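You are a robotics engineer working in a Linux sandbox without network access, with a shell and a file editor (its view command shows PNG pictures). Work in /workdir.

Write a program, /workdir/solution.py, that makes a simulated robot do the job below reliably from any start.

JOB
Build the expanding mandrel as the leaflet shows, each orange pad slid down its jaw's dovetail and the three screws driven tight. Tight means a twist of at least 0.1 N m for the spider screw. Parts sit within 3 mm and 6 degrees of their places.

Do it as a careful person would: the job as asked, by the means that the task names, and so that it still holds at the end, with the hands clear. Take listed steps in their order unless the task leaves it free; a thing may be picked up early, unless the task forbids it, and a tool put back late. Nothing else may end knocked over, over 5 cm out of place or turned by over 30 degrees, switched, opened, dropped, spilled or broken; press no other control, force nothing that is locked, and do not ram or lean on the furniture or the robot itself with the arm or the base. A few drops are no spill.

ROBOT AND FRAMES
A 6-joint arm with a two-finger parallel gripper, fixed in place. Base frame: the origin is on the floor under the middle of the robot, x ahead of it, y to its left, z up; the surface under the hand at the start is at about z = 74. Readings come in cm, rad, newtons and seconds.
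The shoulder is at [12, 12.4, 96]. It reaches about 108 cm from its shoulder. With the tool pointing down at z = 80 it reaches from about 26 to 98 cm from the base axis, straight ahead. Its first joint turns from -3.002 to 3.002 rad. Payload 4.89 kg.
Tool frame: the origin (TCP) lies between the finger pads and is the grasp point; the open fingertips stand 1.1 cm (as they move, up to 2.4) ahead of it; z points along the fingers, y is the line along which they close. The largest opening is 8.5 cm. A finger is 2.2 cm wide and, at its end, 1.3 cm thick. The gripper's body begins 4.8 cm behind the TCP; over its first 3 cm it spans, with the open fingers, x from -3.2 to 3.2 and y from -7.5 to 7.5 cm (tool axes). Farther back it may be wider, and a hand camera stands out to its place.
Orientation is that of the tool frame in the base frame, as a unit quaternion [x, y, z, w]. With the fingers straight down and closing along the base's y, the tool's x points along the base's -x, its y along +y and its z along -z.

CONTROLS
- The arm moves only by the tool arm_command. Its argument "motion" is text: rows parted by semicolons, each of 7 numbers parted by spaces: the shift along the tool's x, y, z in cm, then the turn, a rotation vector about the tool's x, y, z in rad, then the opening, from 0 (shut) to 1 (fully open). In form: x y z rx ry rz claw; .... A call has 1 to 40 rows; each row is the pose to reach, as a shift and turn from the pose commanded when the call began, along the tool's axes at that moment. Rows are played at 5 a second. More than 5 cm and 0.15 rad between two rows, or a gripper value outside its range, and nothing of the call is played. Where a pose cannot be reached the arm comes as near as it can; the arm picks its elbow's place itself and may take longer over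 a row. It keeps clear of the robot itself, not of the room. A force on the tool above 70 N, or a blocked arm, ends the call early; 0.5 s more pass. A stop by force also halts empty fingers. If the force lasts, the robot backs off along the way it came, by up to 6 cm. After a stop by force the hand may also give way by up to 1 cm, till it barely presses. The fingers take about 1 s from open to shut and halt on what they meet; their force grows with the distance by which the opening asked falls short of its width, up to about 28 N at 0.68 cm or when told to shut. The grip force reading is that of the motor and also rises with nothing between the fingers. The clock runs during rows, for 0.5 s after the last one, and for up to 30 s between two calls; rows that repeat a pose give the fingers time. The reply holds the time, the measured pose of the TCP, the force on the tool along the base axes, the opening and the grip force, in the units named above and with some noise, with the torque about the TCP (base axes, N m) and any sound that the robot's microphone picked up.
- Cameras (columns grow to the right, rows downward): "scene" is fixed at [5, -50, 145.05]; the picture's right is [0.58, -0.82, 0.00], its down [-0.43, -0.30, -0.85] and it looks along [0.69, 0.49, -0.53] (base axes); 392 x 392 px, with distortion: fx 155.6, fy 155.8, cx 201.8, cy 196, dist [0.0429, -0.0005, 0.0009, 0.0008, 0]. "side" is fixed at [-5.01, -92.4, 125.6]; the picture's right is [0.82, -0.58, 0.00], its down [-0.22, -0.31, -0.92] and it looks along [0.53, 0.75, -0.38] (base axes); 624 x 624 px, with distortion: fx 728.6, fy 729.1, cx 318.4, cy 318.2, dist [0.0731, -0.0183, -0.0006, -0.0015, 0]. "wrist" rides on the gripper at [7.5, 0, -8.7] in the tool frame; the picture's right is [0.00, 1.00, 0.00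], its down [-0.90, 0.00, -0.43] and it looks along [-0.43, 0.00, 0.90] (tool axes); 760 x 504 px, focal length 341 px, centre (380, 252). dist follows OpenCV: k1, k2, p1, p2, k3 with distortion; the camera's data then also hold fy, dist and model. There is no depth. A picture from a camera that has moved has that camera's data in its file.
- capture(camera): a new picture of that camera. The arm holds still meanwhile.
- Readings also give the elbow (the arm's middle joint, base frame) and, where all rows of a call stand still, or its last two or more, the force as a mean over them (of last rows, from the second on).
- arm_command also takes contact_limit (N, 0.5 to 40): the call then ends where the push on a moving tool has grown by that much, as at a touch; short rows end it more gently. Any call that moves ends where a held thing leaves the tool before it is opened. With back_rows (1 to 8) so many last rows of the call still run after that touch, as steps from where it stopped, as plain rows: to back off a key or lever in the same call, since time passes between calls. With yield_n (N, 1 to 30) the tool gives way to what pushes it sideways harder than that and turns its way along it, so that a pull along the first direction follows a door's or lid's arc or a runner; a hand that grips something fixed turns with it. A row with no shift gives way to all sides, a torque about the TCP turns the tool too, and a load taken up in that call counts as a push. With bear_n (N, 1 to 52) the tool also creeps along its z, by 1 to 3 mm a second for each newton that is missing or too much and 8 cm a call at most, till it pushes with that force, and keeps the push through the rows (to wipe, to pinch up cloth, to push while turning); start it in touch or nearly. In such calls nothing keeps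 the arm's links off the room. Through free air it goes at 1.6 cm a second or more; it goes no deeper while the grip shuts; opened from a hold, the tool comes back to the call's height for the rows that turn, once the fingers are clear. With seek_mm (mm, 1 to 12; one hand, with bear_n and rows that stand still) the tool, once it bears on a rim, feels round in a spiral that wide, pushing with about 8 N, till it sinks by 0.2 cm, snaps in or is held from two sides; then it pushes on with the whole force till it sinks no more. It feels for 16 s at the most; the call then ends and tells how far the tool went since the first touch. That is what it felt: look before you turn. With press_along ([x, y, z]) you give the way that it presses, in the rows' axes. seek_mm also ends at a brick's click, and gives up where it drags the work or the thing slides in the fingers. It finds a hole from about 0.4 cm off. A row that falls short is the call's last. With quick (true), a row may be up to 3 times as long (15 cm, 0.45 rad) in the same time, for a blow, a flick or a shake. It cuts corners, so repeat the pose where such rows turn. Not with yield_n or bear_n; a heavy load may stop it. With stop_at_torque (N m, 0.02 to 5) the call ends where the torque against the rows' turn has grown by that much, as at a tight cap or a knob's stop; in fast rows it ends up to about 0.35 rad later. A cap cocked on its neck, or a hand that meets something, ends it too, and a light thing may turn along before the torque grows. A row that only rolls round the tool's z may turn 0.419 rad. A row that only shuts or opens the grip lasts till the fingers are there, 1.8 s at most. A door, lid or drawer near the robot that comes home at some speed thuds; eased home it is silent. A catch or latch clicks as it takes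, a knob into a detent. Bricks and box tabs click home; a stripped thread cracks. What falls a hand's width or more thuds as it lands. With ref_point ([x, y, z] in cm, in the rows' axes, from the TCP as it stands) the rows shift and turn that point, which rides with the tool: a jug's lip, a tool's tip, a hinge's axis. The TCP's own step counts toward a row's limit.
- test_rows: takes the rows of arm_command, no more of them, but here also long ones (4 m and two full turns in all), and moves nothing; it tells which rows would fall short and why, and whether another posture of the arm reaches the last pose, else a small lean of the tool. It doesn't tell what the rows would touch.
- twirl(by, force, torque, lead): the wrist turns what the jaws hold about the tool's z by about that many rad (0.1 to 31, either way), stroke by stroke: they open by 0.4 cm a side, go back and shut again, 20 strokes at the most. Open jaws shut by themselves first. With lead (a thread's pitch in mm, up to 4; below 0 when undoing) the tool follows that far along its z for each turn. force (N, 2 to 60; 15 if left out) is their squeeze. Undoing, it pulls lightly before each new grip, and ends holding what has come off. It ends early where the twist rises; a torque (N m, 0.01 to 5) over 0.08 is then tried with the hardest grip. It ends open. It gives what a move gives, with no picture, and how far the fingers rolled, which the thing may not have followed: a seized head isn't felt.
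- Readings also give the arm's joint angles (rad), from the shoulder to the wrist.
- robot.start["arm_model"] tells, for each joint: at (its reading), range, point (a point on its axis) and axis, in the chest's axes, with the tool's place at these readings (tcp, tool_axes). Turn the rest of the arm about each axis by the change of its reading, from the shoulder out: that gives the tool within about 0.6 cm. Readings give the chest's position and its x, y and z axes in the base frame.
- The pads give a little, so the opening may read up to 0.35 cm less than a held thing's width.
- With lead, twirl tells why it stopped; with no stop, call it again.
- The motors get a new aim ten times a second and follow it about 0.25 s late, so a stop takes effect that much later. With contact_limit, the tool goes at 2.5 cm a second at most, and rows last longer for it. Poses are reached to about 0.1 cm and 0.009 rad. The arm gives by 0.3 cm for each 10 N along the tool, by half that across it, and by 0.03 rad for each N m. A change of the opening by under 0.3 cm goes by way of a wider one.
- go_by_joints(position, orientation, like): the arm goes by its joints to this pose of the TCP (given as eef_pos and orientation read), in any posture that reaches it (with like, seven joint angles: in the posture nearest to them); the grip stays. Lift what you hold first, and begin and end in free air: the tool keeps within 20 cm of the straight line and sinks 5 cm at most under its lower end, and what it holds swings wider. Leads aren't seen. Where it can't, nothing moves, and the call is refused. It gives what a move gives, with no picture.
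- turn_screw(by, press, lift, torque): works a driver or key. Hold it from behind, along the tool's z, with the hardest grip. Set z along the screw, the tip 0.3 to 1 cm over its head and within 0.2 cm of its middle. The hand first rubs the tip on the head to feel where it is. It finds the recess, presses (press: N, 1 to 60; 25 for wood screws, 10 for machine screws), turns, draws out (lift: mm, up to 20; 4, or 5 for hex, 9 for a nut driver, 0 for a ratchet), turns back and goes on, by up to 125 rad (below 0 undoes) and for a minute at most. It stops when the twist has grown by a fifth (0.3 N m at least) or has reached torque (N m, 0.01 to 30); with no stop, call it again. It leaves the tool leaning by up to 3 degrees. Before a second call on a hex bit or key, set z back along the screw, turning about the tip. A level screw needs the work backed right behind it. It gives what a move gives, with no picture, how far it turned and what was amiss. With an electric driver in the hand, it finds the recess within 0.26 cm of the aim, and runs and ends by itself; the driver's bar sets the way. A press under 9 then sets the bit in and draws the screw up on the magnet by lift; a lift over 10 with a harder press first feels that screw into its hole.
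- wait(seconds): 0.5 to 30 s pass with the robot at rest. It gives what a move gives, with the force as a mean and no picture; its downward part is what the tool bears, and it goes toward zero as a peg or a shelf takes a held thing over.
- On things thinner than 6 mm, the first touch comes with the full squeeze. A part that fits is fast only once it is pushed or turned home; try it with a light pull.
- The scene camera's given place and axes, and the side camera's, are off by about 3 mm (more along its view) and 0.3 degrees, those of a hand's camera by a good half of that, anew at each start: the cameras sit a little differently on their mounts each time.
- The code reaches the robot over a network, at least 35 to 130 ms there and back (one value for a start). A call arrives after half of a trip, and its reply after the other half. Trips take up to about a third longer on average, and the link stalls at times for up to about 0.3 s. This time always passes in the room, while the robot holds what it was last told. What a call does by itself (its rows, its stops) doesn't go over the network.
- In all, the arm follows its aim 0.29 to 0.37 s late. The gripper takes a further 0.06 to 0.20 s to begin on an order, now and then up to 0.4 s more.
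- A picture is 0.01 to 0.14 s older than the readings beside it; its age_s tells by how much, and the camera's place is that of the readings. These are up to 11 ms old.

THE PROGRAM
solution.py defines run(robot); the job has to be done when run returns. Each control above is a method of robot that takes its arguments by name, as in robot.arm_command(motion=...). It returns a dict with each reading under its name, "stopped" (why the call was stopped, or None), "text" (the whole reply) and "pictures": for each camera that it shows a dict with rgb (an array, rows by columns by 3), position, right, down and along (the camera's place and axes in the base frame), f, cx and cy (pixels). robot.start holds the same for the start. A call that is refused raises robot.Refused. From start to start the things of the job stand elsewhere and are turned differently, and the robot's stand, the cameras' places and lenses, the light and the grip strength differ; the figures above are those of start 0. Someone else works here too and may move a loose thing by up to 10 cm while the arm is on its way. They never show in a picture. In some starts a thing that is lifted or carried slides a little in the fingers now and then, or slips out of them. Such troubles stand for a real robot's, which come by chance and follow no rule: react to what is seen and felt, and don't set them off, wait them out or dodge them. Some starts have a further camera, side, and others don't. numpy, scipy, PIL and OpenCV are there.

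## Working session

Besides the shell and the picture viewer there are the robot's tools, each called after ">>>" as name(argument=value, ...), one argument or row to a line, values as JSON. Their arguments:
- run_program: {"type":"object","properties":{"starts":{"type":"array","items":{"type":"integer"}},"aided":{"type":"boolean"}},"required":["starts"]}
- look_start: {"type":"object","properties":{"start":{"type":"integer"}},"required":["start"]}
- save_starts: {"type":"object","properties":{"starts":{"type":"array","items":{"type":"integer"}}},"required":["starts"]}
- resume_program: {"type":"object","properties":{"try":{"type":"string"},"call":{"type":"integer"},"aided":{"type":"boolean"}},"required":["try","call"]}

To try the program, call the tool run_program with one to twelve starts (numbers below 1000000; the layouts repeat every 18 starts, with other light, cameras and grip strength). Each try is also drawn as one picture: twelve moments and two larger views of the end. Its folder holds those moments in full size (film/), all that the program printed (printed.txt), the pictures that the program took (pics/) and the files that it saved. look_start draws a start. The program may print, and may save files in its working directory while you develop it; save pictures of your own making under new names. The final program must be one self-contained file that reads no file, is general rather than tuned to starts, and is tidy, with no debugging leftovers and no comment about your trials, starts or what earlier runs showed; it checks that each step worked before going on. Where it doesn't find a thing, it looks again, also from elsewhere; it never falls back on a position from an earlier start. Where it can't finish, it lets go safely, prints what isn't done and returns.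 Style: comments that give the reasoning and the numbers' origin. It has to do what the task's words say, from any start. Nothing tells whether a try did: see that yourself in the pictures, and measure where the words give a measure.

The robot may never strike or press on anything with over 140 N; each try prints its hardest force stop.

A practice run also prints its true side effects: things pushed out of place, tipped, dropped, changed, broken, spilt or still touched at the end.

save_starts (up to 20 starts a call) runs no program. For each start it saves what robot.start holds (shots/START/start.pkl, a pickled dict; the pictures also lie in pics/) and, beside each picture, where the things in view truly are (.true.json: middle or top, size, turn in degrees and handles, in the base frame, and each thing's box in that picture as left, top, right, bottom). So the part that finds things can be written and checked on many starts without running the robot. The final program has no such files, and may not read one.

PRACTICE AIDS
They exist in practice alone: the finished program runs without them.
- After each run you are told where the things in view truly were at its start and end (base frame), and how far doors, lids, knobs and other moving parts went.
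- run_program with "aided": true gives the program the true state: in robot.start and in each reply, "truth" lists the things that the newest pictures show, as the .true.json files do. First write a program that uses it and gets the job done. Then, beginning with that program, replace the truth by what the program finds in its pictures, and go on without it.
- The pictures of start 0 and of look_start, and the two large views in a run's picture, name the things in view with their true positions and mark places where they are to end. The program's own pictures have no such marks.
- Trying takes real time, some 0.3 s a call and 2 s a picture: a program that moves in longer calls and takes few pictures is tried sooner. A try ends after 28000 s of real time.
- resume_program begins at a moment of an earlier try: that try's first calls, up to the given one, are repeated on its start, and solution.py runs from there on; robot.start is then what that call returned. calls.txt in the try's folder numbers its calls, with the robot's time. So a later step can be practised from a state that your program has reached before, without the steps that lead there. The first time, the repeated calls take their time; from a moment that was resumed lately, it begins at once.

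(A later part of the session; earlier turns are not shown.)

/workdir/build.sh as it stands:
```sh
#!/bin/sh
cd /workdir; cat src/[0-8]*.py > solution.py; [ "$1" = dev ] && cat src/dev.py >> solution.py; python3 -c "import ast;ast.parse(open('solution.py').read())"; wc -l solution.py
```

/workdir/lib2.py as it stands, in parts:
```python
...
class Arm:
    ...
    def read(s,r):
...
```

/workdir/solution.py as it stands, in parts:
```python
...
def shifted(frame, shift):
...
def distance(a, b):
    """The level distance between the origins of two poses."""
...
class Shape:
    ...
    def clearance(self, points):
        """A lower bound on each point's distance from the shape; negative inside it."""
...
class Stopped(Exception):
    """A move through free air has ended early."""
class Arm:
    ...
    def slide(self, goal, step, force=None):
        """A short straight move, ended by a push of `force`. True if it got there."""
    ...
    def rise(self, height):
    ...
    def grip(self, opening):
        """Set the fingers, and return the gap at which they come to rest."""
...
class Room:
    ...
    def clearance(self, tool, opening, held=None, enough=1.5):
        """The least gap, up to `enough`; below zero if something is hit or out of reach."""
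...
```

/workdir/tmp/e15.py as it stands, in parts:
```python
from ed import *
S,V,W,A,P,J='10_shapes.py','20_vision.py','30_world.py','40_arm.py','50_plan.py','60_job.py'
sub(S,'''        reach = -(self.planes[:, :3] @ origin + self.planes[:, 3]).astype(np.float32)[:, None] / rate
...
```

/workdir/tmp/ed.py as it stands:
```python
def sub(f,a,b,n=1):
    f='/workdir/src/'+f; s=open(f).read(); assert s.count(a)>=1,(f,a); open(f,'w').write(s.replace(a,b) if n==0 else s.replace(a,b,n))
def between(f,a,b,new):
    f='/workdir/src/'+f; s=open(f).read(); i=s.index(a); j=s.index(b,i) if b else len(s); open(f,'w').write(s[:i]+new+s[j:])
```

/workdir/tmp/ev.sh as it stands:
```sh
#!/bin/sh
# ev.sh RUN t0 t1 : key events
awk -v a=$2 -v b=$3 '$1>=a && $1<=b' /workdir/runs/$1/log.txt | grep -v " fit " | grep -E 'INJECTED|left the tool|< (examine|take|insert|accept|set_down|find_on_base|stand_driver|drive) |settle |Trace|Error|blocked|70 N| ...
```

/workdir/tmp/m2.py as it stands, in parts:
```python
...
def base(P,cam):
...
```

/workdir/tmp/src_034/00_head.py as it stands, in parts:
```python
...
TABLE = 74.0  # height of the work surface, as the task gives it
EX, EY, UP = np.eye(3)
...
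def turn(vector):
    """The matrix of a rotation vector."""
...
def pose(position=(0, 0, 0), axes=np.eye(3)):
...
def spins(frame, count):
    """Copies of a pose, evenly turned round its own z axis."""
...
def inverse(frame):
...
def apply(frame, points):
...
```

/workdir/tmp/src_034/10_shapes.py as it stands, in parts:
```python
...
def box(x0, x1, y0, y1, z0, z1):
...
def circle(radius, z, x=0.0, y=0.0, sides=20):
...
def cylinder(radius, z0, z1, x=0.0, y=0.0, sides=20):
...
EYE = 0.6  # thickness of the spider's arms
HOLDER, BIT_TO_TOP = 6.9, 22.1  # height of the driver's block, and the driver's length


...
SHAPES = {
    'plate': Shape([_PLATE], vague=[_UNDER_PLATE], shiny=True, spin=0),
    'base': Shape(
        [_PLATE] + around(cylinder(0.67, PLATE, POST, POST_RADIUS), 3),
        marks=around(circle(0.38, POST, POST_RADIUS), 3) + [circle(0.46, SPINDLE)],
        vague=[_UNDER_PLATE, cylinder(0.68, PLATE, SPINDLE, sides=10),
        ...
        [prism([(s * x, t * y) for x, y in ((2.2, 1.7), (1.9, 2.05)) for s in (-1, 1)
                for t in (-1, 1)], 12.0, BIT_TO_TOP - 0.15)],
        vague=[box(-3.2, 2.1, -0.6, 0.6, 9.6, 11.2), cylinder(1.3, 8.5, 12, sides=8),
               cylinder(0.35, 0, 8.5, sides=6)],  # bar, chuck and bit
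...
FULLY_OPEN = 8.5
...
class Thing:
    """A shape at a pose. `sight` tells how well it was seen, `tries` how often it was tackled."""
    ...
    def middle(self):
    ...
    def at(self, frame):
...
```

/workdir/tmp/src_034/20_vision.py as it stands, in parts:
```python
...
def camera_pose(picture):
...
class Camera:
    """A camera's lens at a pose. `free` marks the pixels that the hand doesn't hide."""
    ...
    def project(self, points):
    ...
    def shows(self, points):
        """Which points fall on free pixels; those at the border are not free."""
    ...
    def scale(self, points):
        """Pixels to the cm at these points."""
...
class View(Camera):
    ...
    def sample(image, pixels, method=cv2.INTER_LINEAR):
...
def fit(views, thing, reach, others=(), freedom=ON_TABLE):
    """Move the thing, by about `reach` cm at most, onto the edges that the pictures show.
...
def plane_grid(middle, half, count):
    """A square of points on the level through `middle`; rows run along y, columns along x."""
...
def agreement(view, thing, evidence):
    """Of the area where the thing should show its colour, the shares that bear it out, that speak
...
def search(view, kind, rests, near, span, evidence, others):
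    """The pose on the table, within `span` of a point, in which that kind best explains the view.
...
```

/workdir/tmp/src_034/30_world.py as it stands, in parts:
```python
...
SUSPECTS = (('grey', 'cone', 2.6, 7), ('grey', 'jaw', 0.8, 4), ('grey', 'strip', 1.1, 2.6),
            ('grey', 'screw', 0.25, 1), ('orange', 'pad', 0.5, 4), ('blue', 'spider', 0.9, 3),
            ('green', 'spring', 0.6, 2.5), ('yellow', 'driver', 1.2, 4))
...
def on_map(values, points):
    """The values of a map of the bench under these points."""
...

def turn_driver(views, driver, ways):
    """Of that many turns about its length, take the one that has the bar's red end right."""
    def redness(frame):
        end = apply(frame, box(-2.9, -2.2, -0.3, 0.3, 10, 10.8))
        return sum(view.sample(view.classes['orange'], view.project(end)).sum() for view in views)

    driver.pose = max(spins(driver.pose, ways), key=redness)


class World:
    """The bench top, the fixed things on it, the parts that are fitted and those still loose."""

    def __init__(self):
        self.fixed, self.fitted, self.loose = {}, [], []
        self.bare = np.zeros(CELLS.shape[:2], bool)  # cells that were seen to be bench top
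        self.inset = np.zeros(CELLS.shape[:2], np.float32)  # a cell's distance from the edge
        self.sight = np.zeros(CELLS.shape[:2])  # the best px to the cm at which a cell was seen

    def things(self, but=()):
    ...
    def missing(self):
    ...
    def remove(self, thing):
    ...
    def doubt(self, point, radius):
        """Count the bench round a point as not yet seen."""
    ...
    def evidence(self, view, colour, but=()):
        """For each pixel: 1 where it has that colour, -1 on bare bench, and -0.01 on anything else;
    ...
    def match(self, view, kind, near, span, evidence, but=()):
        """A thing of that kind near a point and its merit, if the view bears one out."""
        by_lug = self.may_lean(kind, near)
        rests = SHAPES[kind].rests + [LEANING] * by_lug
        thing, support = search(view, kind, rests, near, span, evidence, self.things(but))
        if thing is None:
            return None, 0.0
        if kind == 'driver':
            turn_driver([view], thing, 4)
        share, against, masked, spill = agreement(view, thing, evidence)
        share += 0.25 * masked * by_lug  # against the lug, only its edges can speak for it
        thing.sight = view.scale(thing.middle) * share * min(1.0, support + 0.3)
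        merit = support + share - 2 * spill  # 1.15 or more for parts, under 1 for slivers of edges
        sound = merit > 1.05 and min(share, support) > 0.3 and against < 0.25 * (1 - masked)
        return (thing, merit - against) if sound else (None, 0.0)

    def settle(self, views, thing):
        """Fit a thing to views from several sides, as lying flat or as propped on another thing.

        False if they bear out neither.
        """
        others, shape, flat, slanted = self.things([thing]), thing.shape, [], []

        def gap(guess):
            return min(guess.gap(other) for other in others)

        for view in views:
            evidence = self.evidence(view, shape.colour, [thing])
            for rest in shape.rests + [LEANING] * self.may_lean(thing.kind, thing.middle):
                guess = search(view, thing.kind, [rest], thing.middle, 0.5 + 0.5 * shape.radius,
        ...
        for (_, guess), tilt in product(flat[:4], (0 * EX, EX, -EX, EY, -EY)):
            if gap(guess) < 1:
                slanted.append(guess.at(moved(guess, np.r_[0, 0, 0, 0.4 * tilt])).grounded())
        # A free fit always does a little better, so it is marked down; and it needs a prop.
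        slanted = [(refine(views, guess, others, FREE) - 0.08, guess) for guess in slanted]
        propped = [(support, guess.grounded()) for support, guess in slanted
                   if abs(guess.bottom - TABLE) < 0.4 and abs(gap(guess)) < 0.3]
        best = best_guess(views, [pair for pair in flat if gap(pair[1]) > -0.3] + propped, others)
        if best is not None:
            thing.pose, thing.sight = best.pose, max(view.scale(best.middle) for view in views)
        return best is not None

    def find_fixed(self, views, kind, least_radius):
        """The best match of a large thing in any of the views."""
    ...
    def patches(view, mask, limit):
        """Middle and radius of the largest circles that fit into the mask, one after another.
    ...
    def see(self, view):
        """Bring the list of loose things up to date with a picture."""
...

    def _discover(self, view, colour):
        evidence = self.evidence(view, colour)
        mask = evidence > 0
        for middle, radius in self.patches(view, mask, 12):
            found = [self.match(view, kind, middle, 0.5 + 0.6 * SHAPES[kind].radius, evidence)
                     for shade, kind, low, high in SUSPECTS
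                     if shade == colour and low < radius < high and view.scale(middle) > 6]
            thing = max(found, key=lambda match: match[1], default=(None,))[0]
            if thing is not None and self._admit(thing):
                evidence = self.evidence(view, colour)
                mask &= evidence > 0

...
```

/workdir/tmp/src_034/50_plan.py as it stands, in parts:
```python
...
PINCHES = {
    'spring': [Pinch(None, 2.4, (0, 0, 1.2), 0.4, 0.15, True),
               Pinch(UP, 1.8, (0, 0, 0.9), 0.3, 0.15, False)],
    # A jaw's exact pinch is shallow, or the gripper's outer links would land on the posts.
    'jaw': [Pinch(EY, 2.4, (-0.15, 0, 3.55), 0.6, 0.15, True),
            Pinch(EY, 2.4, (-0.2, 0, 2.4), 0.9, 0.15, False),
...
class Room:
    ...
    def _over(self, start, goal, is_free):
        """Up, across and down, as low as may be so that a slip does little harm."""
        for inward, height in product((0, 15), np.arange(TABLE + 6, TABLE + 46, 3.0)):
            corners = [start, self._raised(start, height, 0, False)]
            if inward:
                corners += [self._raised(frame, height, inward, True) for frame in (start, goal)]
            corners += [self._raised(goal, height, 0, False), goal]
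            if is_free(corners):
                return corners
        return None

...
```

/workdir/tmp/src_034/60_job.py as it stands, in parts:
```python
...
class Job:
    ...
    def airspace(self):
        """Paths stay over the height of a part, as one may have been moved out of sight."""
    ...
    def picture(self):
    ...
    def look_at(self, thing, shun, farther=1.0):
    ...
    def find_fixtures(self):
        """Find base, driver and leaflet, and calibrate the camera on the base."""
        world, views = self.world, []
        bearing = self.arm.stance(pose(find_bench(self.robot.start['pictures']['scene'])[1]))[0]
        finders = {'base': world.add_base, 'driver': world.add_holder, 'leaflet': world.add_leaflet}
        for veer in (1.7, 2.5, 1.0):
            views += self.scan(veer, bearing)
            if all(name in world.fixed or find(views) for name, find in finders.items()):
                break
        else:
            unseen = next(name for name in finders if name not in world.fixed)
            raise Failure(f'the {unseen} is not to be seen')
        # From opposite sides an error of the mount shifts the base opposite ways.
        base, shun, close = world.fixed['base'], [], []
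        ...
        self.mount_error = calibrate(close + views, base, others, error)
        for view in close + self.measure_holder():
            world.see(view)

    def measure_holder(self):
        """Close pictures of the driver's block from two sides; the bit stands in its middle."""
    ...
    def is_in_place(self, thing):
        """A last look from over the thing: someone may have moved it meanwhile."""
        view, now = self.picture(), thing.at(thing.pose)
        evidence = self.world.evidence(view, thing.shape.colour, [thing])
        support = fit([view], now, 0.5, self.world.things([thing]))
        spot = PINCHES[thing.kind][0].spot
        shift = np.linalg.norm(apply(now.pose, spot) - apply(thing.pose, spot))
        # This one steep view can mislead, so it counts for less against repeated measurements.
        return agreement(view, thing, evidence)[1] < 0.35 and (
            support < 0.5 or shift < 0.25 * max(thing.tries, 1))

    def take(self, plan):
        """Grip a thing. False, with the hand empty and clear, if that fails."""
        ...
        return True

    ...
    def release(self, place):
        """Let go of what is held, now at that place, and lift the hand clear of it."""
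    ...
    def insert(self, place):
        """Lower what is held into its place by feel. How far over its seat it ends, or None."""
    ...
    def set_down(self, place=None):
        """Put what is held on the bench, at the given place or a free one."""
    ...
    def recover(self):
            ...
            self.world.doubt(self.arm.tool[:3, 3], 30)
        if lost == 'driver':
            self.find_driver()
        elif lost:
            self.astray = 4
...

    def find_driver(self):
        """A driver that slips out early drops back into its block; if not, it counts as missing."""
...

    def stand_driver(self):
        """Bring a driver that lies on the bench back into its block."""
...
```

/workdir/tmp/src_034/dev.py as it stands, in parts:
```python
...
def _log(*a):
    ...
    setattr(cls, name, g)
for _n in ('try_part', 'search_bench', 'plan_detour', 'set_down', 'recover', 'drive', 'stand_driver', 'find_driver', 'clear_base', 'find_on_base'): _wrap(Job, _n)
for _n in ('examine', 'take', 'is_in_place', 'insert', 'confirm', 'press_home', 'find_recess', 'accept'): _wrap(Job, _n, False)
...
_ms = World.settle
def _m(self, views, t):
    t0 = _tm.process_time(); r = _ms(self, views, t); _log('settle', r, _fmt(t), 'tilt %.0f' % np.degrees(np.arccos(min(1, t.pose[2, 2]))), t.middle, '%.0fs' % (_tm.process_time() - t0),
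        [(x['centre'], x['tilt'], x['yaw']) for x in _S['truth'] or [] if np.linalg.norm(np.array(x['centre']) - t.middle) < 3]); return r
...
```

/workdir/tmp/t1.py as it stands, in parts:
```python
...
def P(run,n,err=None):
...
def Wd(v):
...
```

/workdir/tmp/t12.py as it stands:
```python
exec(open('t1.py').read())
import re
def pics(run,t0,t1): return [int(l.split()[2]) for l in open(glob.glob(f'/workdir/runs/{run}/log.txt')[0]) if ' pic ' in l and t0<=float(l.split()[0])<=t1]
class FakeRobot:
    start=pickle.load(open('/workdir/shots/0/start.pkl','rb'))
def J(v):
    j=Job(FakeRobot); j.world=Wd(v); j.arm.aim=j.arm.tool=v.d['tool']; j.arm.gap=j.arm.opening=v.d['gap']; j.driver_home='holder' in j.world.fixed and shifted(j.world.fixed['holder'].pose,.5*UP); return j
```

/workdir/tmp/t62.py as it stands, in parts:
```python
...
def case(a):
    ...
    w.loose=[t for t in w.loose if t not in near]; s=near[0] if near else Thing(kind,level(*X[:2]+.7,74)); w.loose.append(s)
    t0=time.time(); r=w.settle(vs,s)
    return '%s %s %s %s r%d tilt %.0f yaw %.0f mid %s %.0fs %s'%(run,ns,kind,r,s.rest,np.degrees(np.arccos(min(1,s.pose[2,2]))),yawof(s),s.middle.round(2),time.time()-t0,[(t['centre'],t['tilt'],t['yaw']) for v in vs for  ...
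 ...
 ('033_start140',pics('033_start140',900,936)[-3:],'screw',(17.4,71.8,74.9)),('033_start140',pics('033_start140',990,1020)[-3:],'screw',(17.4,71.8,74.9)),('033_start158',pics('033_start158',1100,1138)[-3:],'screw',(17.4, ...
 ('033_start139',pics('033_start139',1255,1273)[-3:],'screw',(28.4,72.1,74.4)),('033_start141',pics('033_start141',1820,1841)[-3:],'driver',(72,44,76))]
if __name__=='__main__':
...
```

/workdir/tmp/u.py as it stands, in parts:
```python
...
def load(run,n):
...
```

View /workdir/tmp/a.png

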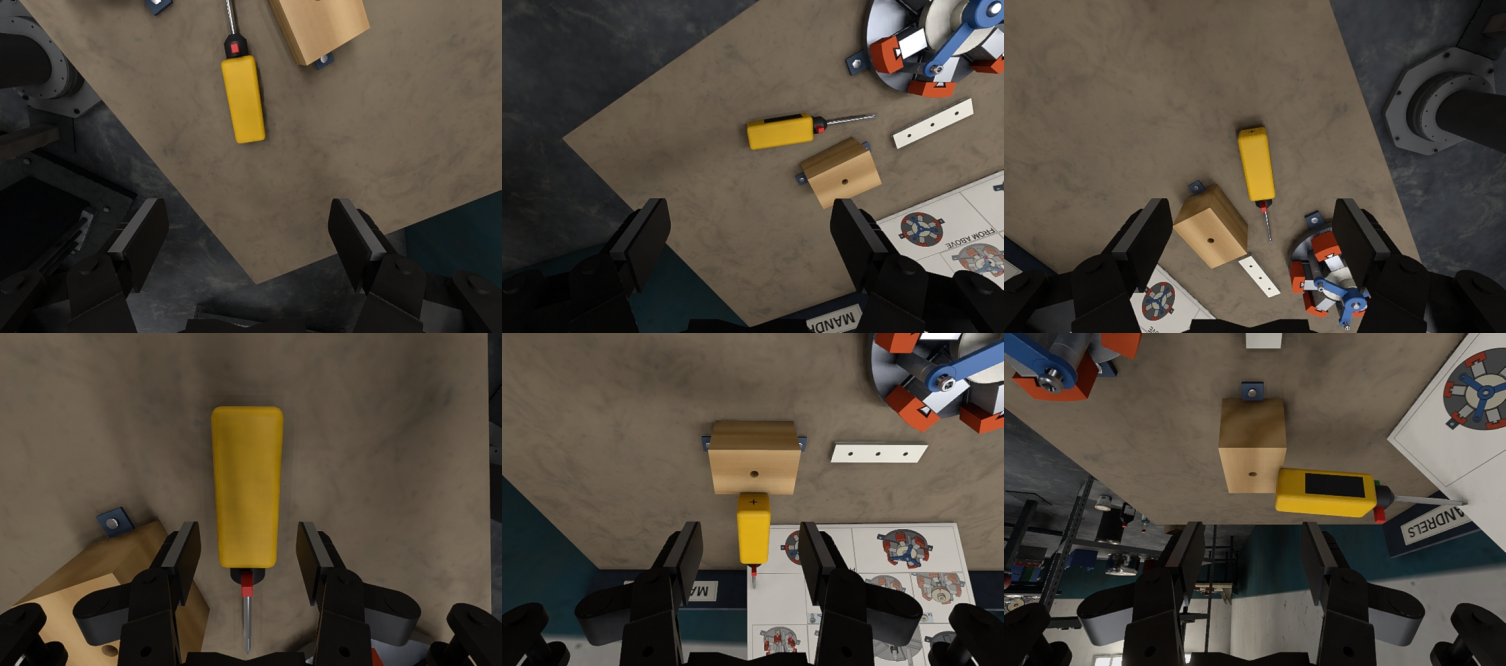

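```bash
cd /workdir; tmp/ev.sh 034_start212 1000 2800 100 | grep -v -E 'accept|plan <.*Plan|examine.*True' | awk '{printf "%s; ", $0}' | sed -E 's/\[ ?([-0-9]+)\.[0-9]* +([-0-9]+)\.[0-9]* +([-0-9]+)\.[0-9]* *\]/[\1 \2 \3]/g; s/Plan\(//g; s/ open[0-9.]+//g; s/ y[-0-9.]+//g' | cut -c1-5200; echo; echo; awk '$1>=1105 && $1<=1200' runs/034_start208/log.txt | grep -v ' fit ' | sed -E 's/ +/ /g' | cut -c1-100 | head -30
```

```text
 1012 find_on_base = None;  1054 take jaw pitch0.2) = True;  1069 insert [26 64 76] = -0.00;  1079 plan <jaw [48 93 74] r0> None 0.3s;  1079 plan <jaw [48 93 74] r0> None 2.7s;  1079 plan <jaw [48 93 74] r0> None 1.7s;  1100 take driver pitch0.7) = True;  1122 set_down = <driver [70 59 76] r1>;  1133 settle True <jaw [48 93 74] r0> tilt 0 [48 93 76] 14s [([48.7, 94.0, 7;  1163 take jaw pitch-0.6) = True;  1206 insert [32 64 76] = 0.41;  1237 settle True <jaw [56 71 76] r3> tilt 103 [57 69 76] 15s [([57.4, 69.2;  1262 take jaw pitch0.6) = False;  1273 settle True <jaw [56 71 76] r3> tilt 103 [57 69 76] 14s [([57.4, 69.2,;  1304 take jaw pitch0.6) = True;  1328 set_down = <jaw [42 60 74] r0>;  1358 take jaw pitch0.0) = True;  1406 insert [26 75 76] = 0.04;  1426 take pad pitch0.0) = True;  1454 insert [20 70 77] = 0.00;  1479 take pad pitch0.0) = True;  1499 insert [24 77 77] = -0.01;  1521 take pad pitch0.0) = True;  1542 insert [24 62 77] = 0.00;  1559 take pad pitch0.0) = False;  1573 take pad pitch0.0) = True;  1601 insert [33 62 77] = 0.01;  1626 take pad pitch0.0) = True;  1649 insert [38 70 77] = -0.00;  1697 take pad pitch0.0) = True;  1720 insert [33 77 77] = 0.05;  1741 take cone pitch0.0) = True;  1765 insert [29 70 78] = 0.04;  1794 take spider pitch0.2) = True;  1817 insert [29 70 82] = 0.02;  1832 settle True <screw [58 82 74] r0> tilt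 0 [58 82 74] 13s [];  1859 take screw pitch0.8) = True;  1873 insert [35 73 82] = -0.05;  1900 take screw pitch0.0) = True;  1913 insert [23 73 82] = 0.05;  1935 settle False <screw [17 72 74] r1> tilt 40 [17 71 74] 9s [];  1935 examine <screw [17 72 74] r1> = False;  2022 settle True <screw [17 72 74] r1> tilt 39 [17 71 74] 12s [];  2022 plan <screw [17 72 74] r1> None 1.2s;  2048 settle True <screw [17 72 74] r1> tilt 57 [17 71 74] 14s [];  2048 plan <screw [17 72 74] r1> None 1.2s;  2048 plan <screw [17 72 74] r1> None 6.4s;  2048 plan <screw [17 72 74] r1> None 6.3s;  2048 plan <screw [17 72 74] r1> None 6.7s;  2048 plan <screw [17 72 74] r1> None 6.9s;  2048 plan <screw [17 72 74] r1> None 6.4s;  2048 plan <screw [17 72 74] r1> None 6.4s;  2093 settle False <screw [17 72 74] r1> tilt 57 [17 71 74] 10s [];  2093 examine <screw [17 72 74] r1> = False;  2135 settle True <screw [17 72 74] r1> tilt 42 [17 71 74] 12s [];  2135 plan <screw [17 72 74] r1> None 1.3s;  2160 settle True <screw [17 72 74] r1> tilt 41 [17 71 74] 14s [];  2160 plan <screw [17 72 74] r1> None 1.4s;  2208 take screw pitch-0.4) = True;  2227 set_down = <screw [10 74 74] r0>;  2230 examine <screw [10 74 74] r0> = False;  2375 settle False <screw [-33 100 74] r1> tilt 80 [-33 101 74] 4s [];  2375 examine <screw [-33 100 74] r1> = False;  2387 settle False <screw [-33 103 74] r1> tilt 80 [-33 104 74] 3s [];  2387 examine <screw [-33 103 74] r1> = False;  2398 settle False <screw [-33 106 74] r1> tilt 80 [-33 107 74] 2s [];  2398 examine <screw [-33 106 74] r1> = False;  2634 settle True <screw [10 74 74] r1> tilt 80 [10 74 74] 7s [];  2663 take screw pitch0.0) = True;  2681 insert [29 63 82] = 0.15;  2702 Traceback (most recent call last):; 


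 1108 stop [ 34.79 -29.67 88.2 ] INJECTED left the tool screw
 1108 > recover
 1110 < recover = None
 1110 > try_part screw
 1110 > clear_base screw
 1110 > find_on_base screw
 1114 pic 102 [ 50.2 -34.29 91.4 ] [ 2.62 -0. ]
 1116 pic 103 [ 42.53 -20.52 91.43] [-3.14 0. ]
 1122 pic 104 [ 33.38 -34.36 91.53] [ 0.53 -0. ]
 1125 pic 105 [ 41.78 -39.11 91.53] [ 1.57 -0. ]
 1127 pic 106 [ 41.83 -30.28 92.18] [1.59 0. ]
 1131 pic 107 [ 42.28 -29.62 98.6 ] [-0.17 0. ]
 1149 pic 108 [ 40.07 -26.52 88.19] [ 1.93 -0. ]
 1153 pic 109 [ 38.63 -26.24 94.17] [-2.79 -0.01]
 1157 pic 110 [ 40.08 -26.54 88.18] [ 1.93 -0.01]
 1157 < find_on_base = <screw [ 40.69 -25.35 76.47] y-1.8 r1 s0>
 1157 plan <screw [ 40.69 -25.35 76.47] y-1.8 r1 s0> None 12.2s
 1157 plan <screw [ 40.69 -25.35 76.47] y-1.8 r1 s0> None 12.0s
 1157 < clear_base = None
 1157 < try_part = None
 1157 > try_part screw
 1157 > clear_base screw
 1157 > find_on_base screw
 1189 pic 111 [ 50.19 -34.23 91.48] [ 2.63 -0.01]
 1191 pic 112 [ 42.46 -20.41 91.45] [-3.14 0. ]
 1196 pic 113 [ 33.43 -34.41 91.51] [0.53 0. ]
 1200 pic 114 [ 41.69 -39.18 91.5 ] [ 1.57 -0. ]
```

```bash
cd /workdir; awk '$1>=2227 && $1<=2262' runs/034_start212/log.txt | grep -v ' fit ' | sed -E 's/ +/ /g' | cut -c1-130 | head -22; awk '$1>=2590 && $1<=2634' runs/034_start212/log.txt | grep -E 'pic|see.*screw' | sed -E 's/ +/ /g' | cut -c1-130 | tail -8
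```

```text
 2227 < set_down = <screw [10. 74. 74.] y-120.0 r0 s0>
 2227 < try_part = None
 2227 > try_part screw
 2230 pic 201 [ 9.26 74.57 86.8 ] [-0.56 -0. ]
 2230 see 0.3s -<screw [10. 74. 74.] y-120.0 r0 s0>
 2230 < examine <screw [10. 74. 74.] y-120.0 r0 s0> = False
 2230 < try_part = None
 2230 > try_part screw
 2230 > search_bench . .
 2232 pic 202 [11.27 72.74 97.14] [-0.56 0. ]
 2232 see 0.3s
 2235 pic 203 [ 7.89 74.59 87.44] [-0.56 -0. ]
 2235 see 0.3s
 2238 pic 204 [16.33 63.89 87.15] [-0.56 0. ]
 2238 see 0.4s
 2242 pic 205 [28.58 94.29 92.09] [-1.61 0.35]
 2242 see 1.7s
 2245 pic 206 [21.57 94.85 92.04] [-1.61 0.35]
 2245 see 2.0s
 2250 pic 207 [ 6.02 87.92 87.4 ] [-1.61 -0. ]
 2250 see 0.1s
 2253 pic 208 [12.84 95.74 92.1 ] [-1.61 0.35]
 2602 pic 289 [72.92 55.12 97.07] [-2.13 -0. ]
 2610 pic 290 [-24.79 91.17 86.81] [-1.61 0.35]
 2618 pic 291 [-20.04 68.18 87.4 ] [-1.61 0. ]
 2623 pic 292 [ 1.08 80.46 87.27] [-1.61 -0. ]
 2623 see 0.3s +<screw [10.54 74.86 74.27] y-74.8 r1 s10>
 2625 pic 293 [ 9.96 74.73 85.71] [-1.61 0. ]
 2629 pic 294 [ 9.56 73.92 89.61] [3.11 0. ]
 2634 pic 295 [ 9.95 73.1 85.58] [1.54 0. ]
```

```bash
cd /workdir/tmp; cat > t67.py <<'EOF'
exec(open('t12.py').read())
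ims=[]
for n in (201,202,203,292):
    v=P('034_start212',n); w=Wd(v); w.loose=[t for t in w.loose if t.kind!='screw']; X=np.array([10.54,74.86,74.4])
    ev=w.evidence(v,'grey'); px=v.project(X).astype(int); r=int(2.5*v.scale(X))
    crop=lambda im: cv2.resize(im[max(0,px[1]-r):px[1]+r,max(0,px[0]-r):px[0]+r],(240,240),interpolation=cv2.INTER_NEAREST)
    ims.append(np.vstack([crop(v.picture['rgb']),crop(np.uint8(np.dstack([ev*120+120]*3)))]))
    pt=[(m.round(1).tolist(),round(r_,2)) for m,r_ in w.patches(v,ev>0,12) if np.linalg.norm(m[:2]-X[:2])<4]
    t,s=search(v,'screw',SHAPES['screw'].rests,X,1.1,ev,w.things())
    print(n,'%.0f'%v.scale(X),pt,t and (t.rest,round(s,2),np.round(agreement(v,t,ev),2)))
cv2.imwrite('a.png',np.hstack(ims)[...,::-1])
EOF
python3 t67.py
```

```text
201 15 [([10.0, 73.6, 75.5], np.float64(0.29)), ([10.7, 74.4, 75.5], np.float64(0.18)), ([10.4, 74.1, 75.5], np.float64(0.18)), ([7.3, 74.0, 75.5], np.float64(0.18))] (np.int64(1), np.float64(0.75), array([0.64, 0.26, 0.  , 0.  ]))
202 10 [([9.9, 73.5, 75.5], np.float64(0.34))] (np.int64(1), np.float64(0.85), array([0.61, 0.32, 0.  , 0.  ]))
203 15 [([10.0, 73.6, 75.5], np.float64(0.34)), ([10.5, 74.3, 75.5], np.float64(0.18)), ([7.2, 74.0, 75.5], np.float64(0.18))] (np.int64(1), np.float64(0.8), array([0.65, 0.26, 0.  , 0.  ]))
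292 14 [([9.5, 73.6, 75.5], np.float64(0.43)), ([9.9, 74.4, 75.5], np.float64(0.31))] (np.int64(1), np.float64(0.69), array([0.69, 0.24, 0.  , 0.  ]))
```

View /workdir/tmp/a.png

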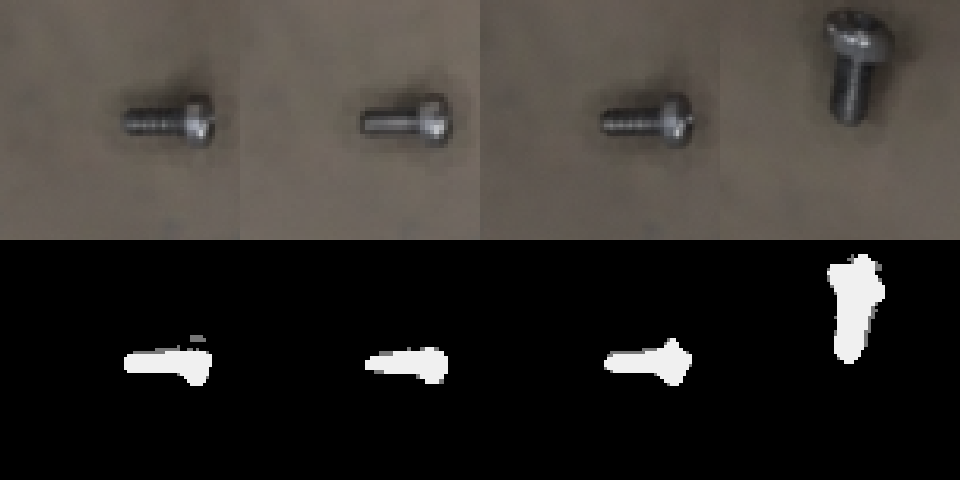

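```bash
cd /workdir; cat > tmp/t68.py <<'EOF'
import glob,re,numpy as np
R=[]
for f in sorted(glob.glob('/workdir/runs/02[5-9]*/log.txt')+glob.glob('/workdir/runs/03[0234]*/log.txt')):
    L=open(f).read().split('\n'); tk=None; base=None
    for i,l in enumerate(L):
        m=re.search(r'fixtures.*<base \[(.*?)\]',l)
        if m: base=np.array(m.group(1).split(),float)
        m=re.match(r'\s*(\d+)\s+< take Plan\((\w+).*pitch(\S+)\) = True',l)
        if m: tk=m.group(2)
        if 'left the tool' in l and tk and tk!='driver' and base is not None:
            t=int(l.split()[0]); p=np.array(re.search(r'stop \[(.*?)\]',l).group(1).split(),float); res=None
            for k in L[i+1:]:
                if 'left the tool' in k: break
                m=re.search(r'\+<%s \[(.*?)\] y\S+ r(\d)'%tk,k) or re.search(r'find_on_base = <%s \[(.*?)\] y\S+ r(\d)'%tk,k)
                if m: res=(np.array(m.group(1).split(),float),int(m.group(2))); break
            R.append((tk,'INJ' in l,p[2],np.hypot(*(p-base)[:2]),res and np.hypot(*(res[0]-p)[:2]),res and res[1]))
for inj in (0,1):
  for name,sel in (('low,off',lambda r:r[2]<87.5 and r[3]>11),('high,off',lambda r:r[2]>=87.5 and r[3]>11),('over base',lambda r:r[3]<=11)):
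    print('inj' if inj else 'nat',name,' '.join('%s%s%s'%(r[0][0] if r[0] not in('screw','spring') else r[0][:2],'%.0f'%r[4] if r[4] is not None else '?','' if not r[5] else '*') for r in sorted([r for r in R if r[1]==inj and sel(r)],key=lambda r:r[4] or 99)))
EOF
python3 tmp/t68.py
```

```text
nat low,off j0 c0 j0 j0 sp1 j1 c2 c2 j2 j2 j2* j3* j4* j5* j5* p7* j10* p12* j12* p12* p15 j19 p? j?
nat high,off j2* p3 j8 j10 j12 j12* s14 j17
nat over base j3 j10* j13 j13* p19* sc22* j30* j? j?
inj low,off p0 s0 p0 j0 sp0 j0 j1 j1 j1 p1 p1 j2* p3 j4 sc7* p7 p7 sp7 sc8 sc11* j14* p14* p18* j21* j28* j29* j? p?
inj high,off j1 j1* j2 j2 j2 j4 sc4 j4 j6* j7* j7 j8 j8 p8* j9* j11* j13* c13 j16 j? p? j? j? j?
inj over base j1 j3* p4* sc7* j8* j8 j9 j10* c11 p11* j11* p14* j15* j15 j16 p16 j17* j23* j23* j26* j32* sc32* j? j? sp? j? j? j? j? j? j? j? j? j? j?
```

```bash
cd /workdir/tmp; cat > t69.py <<'EOF'
exec(open('t12.py').read())
ims=[]
for run in ('034_start200','034_start208','034_start210','034_start211','034_start216','034_start217'):
    n=pics(run,100,130)[-1]; v=P(run,n); w=Wd(v); b=w.fixed['base'].pose
    g=apply(b,plane_grid(np.zeros(3),55,330)); im=np.uint8(np.dstack([(on_map(w.inset,g)>0)*110+30]*3))
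    for t in w.things():
        if t.kind=='wall': continue
        for c in t.shape.solids:
            cv2.fillConvexPoly(im,cv2.convexHull(np.int32((apply(inverse(b)@t.pose,c)[:,:2]+55)*3)),{'jaw':(255,255,255),'pad':(255,120,0),'driver':(255,255,0),'spider':(0,0,255),'screw':(255,0,255),'spring':(0,255,0)}.get(t.kind,(190,190,190)))
    cv2.circle(im,tuple(np.int32((apply(inverse(b),(6,0,0))[:2]+55)*3)),20,(255,0,0),-1)
    ims.append(im); print(run,on_map(w.inset,b[None,:3,3]))
cv2.imwrite('a.png',np.vstack([np.hstack(ims[:3]),np.hstack(ims[3:])])[...,::-1])
EOF
python3 t69.py
```

```text
034_start200 [15.283]
034_start208 [15.071]
034_start210 [15.301]
034_start211 [14.773]
034_start216 [15.161]
034_start217 [15.322]
```

View /workdir/tmp/a.png

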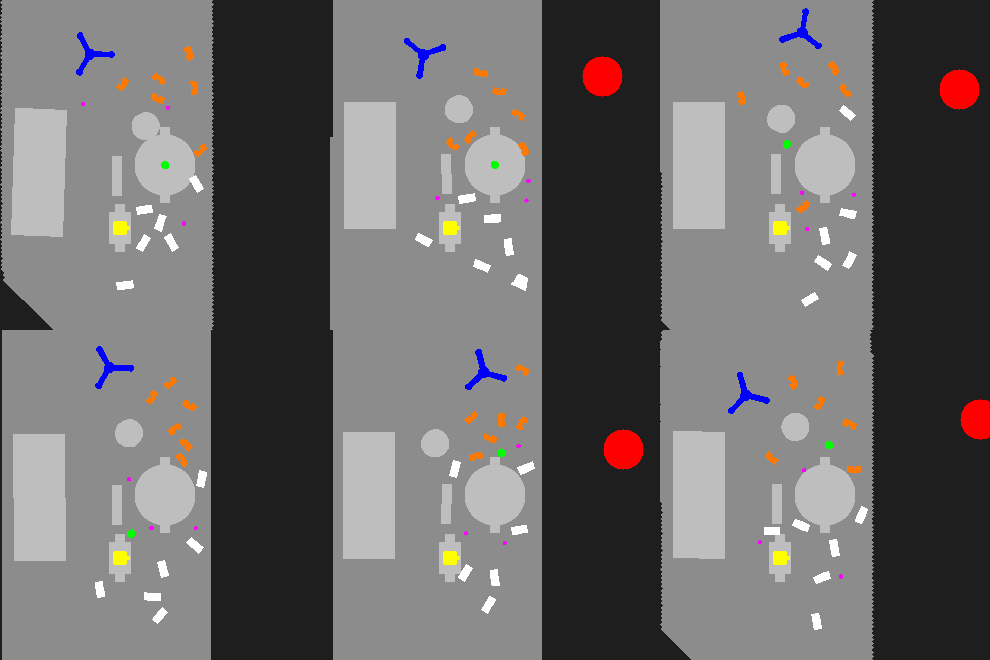

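```bash
cd /workdir/tmp; cat > e16.py <<'EOF'
from ed import *
S,V,W,A,P,J='10_shapes.py','20_vision.py','30_world.py','40_arm.py','50_plan.py','60_job.py'
between(W,'def turn_driver','class World','''def turn_driver(views, driver, ways):
    """Its yellow body looks much alike from all sides, so chuck and bar tell how it is turned.

    Of that many turns about its length, the one is taken that has the bar's red end right.
    """
    def count(colour, points):
        return sum(view.sample(view.classes[colour], view.project(points)).sum() for view in views)

    chuck, red_end = cylinder(0.7, 9, 11.5), box(-2.9, -2.2, -0.3, 0.3, 10, 10.8)
    if driver.rest:
        end_for_end = driver.pose @ pose((0, 0, CHUCK + BIT_TO_TOP - 0.15), turn(np.pi * EX))
        driver.pose = min(driver.pose, end_for_end, key=lambda f: count('table', apply(f, chuck)))
    driver.pose = max(spins(driver.pose, ways), key=lambda f: count('orange', apply(f, red_end)))


''')
sub(S,'''HOLDER, BIT_TO_TOP = 6.9, 22.1  # height of the driver's block, and the driver's length
''','''HOLDER = 6.9  # height of the driver's block
CHUCK, BIT_TO_TOP = 12.0, 22.1  # from the bit's tip to where the driver's body begins and ends
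''')
sub(S,'12.0, BIT_TO_TOP - 0.15','CHUCK, BIT_TO_TOP - 0.15')
sub(S,'cylinder(1.3, 8.5, 12, sides=8)','cylinder(1.3, 8.5, CHUCK, sides=8)')
sub(W,'''        """Fit a thing to views from several sides, as lying flat or as propped on another thing.

        False if they bear out neither.
        """
''','''        """Fit a thing to views from several sides, as lying flat or as propped on another thing."""
''')
sub(W,'''        if best is not None:
            thing.pose, thing.sight = best.pose, max(view.scale(best.middle) for view in views)
        return best is not None
''','''        if best is not None:
            thing.pose, thing.sight = best.pose, max(view.scale(best.middle) for view in views)
            if thing.kind == 'driver':
                turn_driver(views, thing, 4)
''')
sub(W,'''        sound = merit > 1.05 and min(share, support) > 0.3 and against < 0.25 * (1 - masked)
''','''        # Steel may mirror the bench, so clear edges make up for some of the bench's colour.
        allowed = max(0.25, support - 0.3) * (1 - masked)
        sound = merit > 1.05 and min(share, support) > 0.3 and against < allowed
''')
between(W,"        sight = view.scale(thing.middle) * share\n","    def _discover",'''        scale = view.scale(thing.middle)
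        seems_gone = against > 0.35 and scale > 0.4 * thing.sight
        if seems_gone or scale * share > 1.35 * thing.sight:
            better = self.match(view, thing.kind, thing.middle, 1.0, evidence, [thing])[0]
            if better is not None and (seems_gone or better.sight > thing.sight):
                thing.pose, thing.sight = better.pose, better.sight
            elif seems_gone:
                self.loose.remove(thing)

''')
sub(W,"('grey', 'screw', 0.25, 1)","('grey', 'screw', 0.2, 1)")
between(J,"        view, now = self.picture(), thing.at(thing.pose)","    def take(",'''        view, now = self.picture(), thing.at(thing.pose)
        if fit([view], now, 0.5, self.world.things([thing])) < 0.5:  # its edges can't tell
            evidence = self.world.evidence(view, thing.shape.colour, [thing])
            return agreement(view, thing, evidence)[1] < 0.35
        spot = PINCHES[thing.kind][0].spot
        shift = np.linalg.norm(apply(now.pose, spot) - apply(thing.pose, spot))
        # This one steep view can mislead, so it counts for less against repeated measurements.
        return shift < 0.25 * max(thing.tries, 1)

''')
between(J,"    def find_driver","    def stand_driver",'''    def check_block(self):
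        """See whether the driver stands in its block; if not, it counts as missing."""
        world = self.world
        driver = world.fixed.setdefault('driver', Thing('driver', self.driver_home))
        self.arm.opening = FULLY_OPEN
        view = self.look_at(driver, [])
        share = agreement(view, driver, world.evidence(view, 'yellow', [driver]))[0] if view else 0
        if share < 0.3:
            world.remove(driver)
            world.doubt(driver.middle, 30)

    def return_driver(self):
        if self.insert(self.driver_home) is None:
            self.set_down()
        else:
            self.release(self.driver_home)
            self.check_block()

''')
sub(J,'''        if lost == 'driver':
            self.find_driver()
''','''        if lost == 'driver':
            self.check_block()  # if it slips out early, it drops back in
''')
sub(J,'''            self.measure_holder()
            return
''','''            self.measure_holder()
            self.check_block()
            return
''')
sub(P,'np.arange(TABLE + 6, TABLE + 46, 3.0)','TABLE + np.r_[9:20:1.5, 21:46:3]')
sub('dev.py',"'find_driver'","'check_block'")
sub('dev.py',"r = _ms(self, views, t); _log('settle', r,","t.sight = 0; r = _ms(self, views, t); _log('settle', t.sight > 0,")
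EOF
python3 e16.py && cd .. && ./build.sh dev && cd tmp && cat > t70.py <<'EOF'
exec(open('t62.py').read().split("C=[")[0].replace("r=w.settle(vs,s)","s.sight=0; w.settle(vs,s); r=(s.sight>0,s.pose[:3,3].round(1).tolist(),s.pose[:3,0].round(1).tolist())"))
C=[('034_start211',(106,107,108),'driver',(51,67.6,76.7)),('034_start211',pics('034_start211',1240,1257)[-3:],'driver',(39.4,72.3,76.7)),('033_start141',pics('033_start141',1820,1841)[-3:],'driver',(72,44,76))]
for l in Pool(2).map(case,C,1): print(l)
for n in (201,202,203):
    v=P('034_start212',n); w=Wd(v); w.see(v); print([(t.middle.round(1).tolist(),t.rest) for t in w.loose if t.kind=='screw'])
for run in ('032_start108','032_start110','034_start213','034_start204','034_start211'):
    ns=pics(run,0,9999); o=[]
    for n in ns[20:24]+ns[-4:]:
        v=P(run,n); w=Wd(v); d=w.fixed.get('driver')
        if d and v.shows(apply(d.pose,(0,0,17))): o.append((n,np.round(agreement(v,d,w.evidence(v,'yellow',[d]))[:3],2).tolist()))
    print(run,o)
EOF
OMP_NUM_THREADS=1 python3 t70.py; grep -A3 'find_driver' ../runs/03[34]*/log.txt | grep pic | cut -c1-100
```

```text
2313 solution.py
034_start211 (106, 107, 108) driver (np.True_, [29.8, 75.8, 76.2], [-0.0, 0.0, -1.0]) r1 tilt 90 yaw 159 mid [40.01 71.9  76.7 ] 7s []
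034_start211 [100, 101, 102] driver (np.True_, [29.9, 77.8, 76.2], [0.0, -0.0, -1.0]) r1 tilt 90 yaw -30 mid [39.44 72.33 76.7 ] 8s []
033_start141 [145, 146, 147] driver (False, [67.0, 50.9, 76.2], [0.0, -0.0, -1.0]) r1 tilt 90 yaw -48 mid [74.28 42.73 76.7 ] 11s []
[([10.1, 74.1, 74.4], np.int64(1))]
[([10.1, 74.1, 74.4], np.int64(1))]
[([10.1, 74.1, 74.4], np.int64(1))]
032_start108 []
032_start110 []
034_start213 []
034_start204 []
034_start211 [(122, [0.33, 0.16, 0.48]), (123, [0.0, 0.34, 0.64]), (124, [0.0, 0.32, 0.68]), (125, [0.33, 0.17, 0.48])]
../runs/033_start135/log.txt- 1436    pic 114 [ 83.94  12.26 108.79] [-2.35  0.35]
../runs/033_start138/log.txt- 1917    pic 161 [ 79.04   7.16 111.24] [-2.35  0.  ]
../runs/033_start141/log.txt- 1800    pic 140 [ 89.4   16.95 109.01] [-2.35  0.35]
../runs/033_start142/log.txt- 1238    pic 112 [ 84.09   2.22 108.77] [-2.36  0.35]
../runs/033_start145/log.txt- 1264    pic 99 [ 83.98  12.34 111.15] [-2.35  0.01]
../runs/034_start211/log.txt- 1288    pic 104 [ 30.12  81.56 108.73] [3.14 0.35]
../runs/034_start215/log.txt- 1380    pic 123 [ 88.89  16.33 108.75] [2.36 0.35]
```

```bash
cd /workdir/tmp; cat > t71.py <<'EOF'
exec(open('t12.py').read())
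for run in sorted(x.split('/')[-1] for x in glob.glob('../runs/034*')+glob.glob('../runs/032*')):
    o=[]
    for n in range(5,40):
        d=pickle.load(open(f'../runs/{run}/p{n:03d}.pkl','rb')); f=dict(d['world']['fixed'])
        if 'driver' not in f or n<12: continue
        t=Thing('driver',f['driver']); pic=dict(d['picture'],rgb=np.zeros((504,760,3))); c=Camera(pic,camera_pose(pic))
        if not c.shows(apply(t.pose,t.shape.solids[0])).all(): continue
        v=P(run,n)
        if v.shows(apply(t.pose,t.shape.solids[0])).all(): o.append('%.2f'%agreement(v,t,np.float32(v.classes['yellow']))[0])
        if len(o)>3: break
    print(run[4:],*o,end=' | ')
for run,n in (('033_start135',114),('033_start138',161),('033_start141',140),('033_start142',112),('033_start145',99),('034_start211',104),('034_start215',123),('034_start211',122),('034_start211',123)):
    v=P(run,n); t=Thing('driver',dict(v.d['world']['fixed'])['driver']); print('\n',run,n,agreement(v,t,np.float32(v.classes['yellow']))[0],end='')
EOF
python3 t71.py
```

```text
start108 | start109 | start110 | start111 | start112 | start113 | start115 | start116 | start118 | start122 | start200 | start202 | start204 | start205 | start208 | start210 0.76 0.76 | start211 | start212 | start213 | start215 | start216 | start217 | 
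 033_start135 114 0.0
 033_start138 161 0.0
 033_start141 140 0.0
 033_start142 112 0.9356435643564357
 033_start145 99 0.9017857142857143
 034_start211 104 0.0
 034_start215 123 0.0
 034_start211 122 0.6183574879227053
 034_start211 123 0.0
```

```bash
cd /workdir/tmp; cat > e17.py <<'EOF'
from ed import *
J='60_job.py'
between(J,"    def check_block","    def return_driver",'''    def check_block(self):
        """See whether the driver stands in its block; if not, it counts as missing."""
        world, shun = self.world, []
        driver = world.fixed.setdefault('driver', Thing('driver', self.driver_home))
        self.arm.opening = FULLY_OPEN
        # Nine tenths of its body are yellow; the rest is the black patches.
        for view in filter(None, (self.look_at(driver, shun) for _ in range(3))):
            if agreement(view, driver, np.float32(view.classes['yellow']))[0] > 0.7:
                return
        world.remove(driver)
        world.doubt(driver.middle, 30)

''')
EOF
python3 e17.py; cat > inject3.py <<'EOF'

# dev only: let go of carried things low over the base, to exercise the recovery
_LIMIT = 2600
_rng = None
_carry = Job.carry
def _c(self, place):
    global _rng
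    if _rng is None:
        _rng = np.random.default_rng(int(abs(self.robot.start['eef_pos'][0] * 1000) + abs(self.world.fixed['base'].pose[0, 3] * 100)))
        _S['drops'] = set(_rng.choice(np.arange(2, 14), 3, replace=False)); _S['lifts'] = 0; _log('INJECT at', sorted(_S['drops']))
    goal = _carry(self, place); base = self.world.fixed['base']
    if goal is not None and distance(place, base.pose) < 10:
        _S['lifts'] += 1
        if _S['lifts'] in _S['drops']:
            room = self.airspace()
            for _ in range(40):
                d = np.r_[_rng.uniform(-3.5, 3.5, 2), _rng.uniform(-0.5, 2.5)]; to = shifted(self.arm.aim, d)
                if np.hypot(*d[:2]) > 1 and distance(to, base.pose) < 8.5 and all(room.clearance(shifted(self.arm.aim, d * k / 4), self.held.width + 1.2, self.held.held) > 0.4 for k in range(1, 5)):
                    self.arm.slide(to, 0.8); break
            self.arm.grip(self.held.width + 1.2); _log('stop', self.arm.tool[:3, 3], 'INJECTED left the tool', self.held.held.kind)
            self.arm.rise(3); raise Stopped('injected')
    return goal
Job.carry = _c
EOF
cd ..; ./build.sh dev; cat tmp/inject3.py >> solution.py; cp -r src tmp/src_035
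```

```text
2314 solution.py
```

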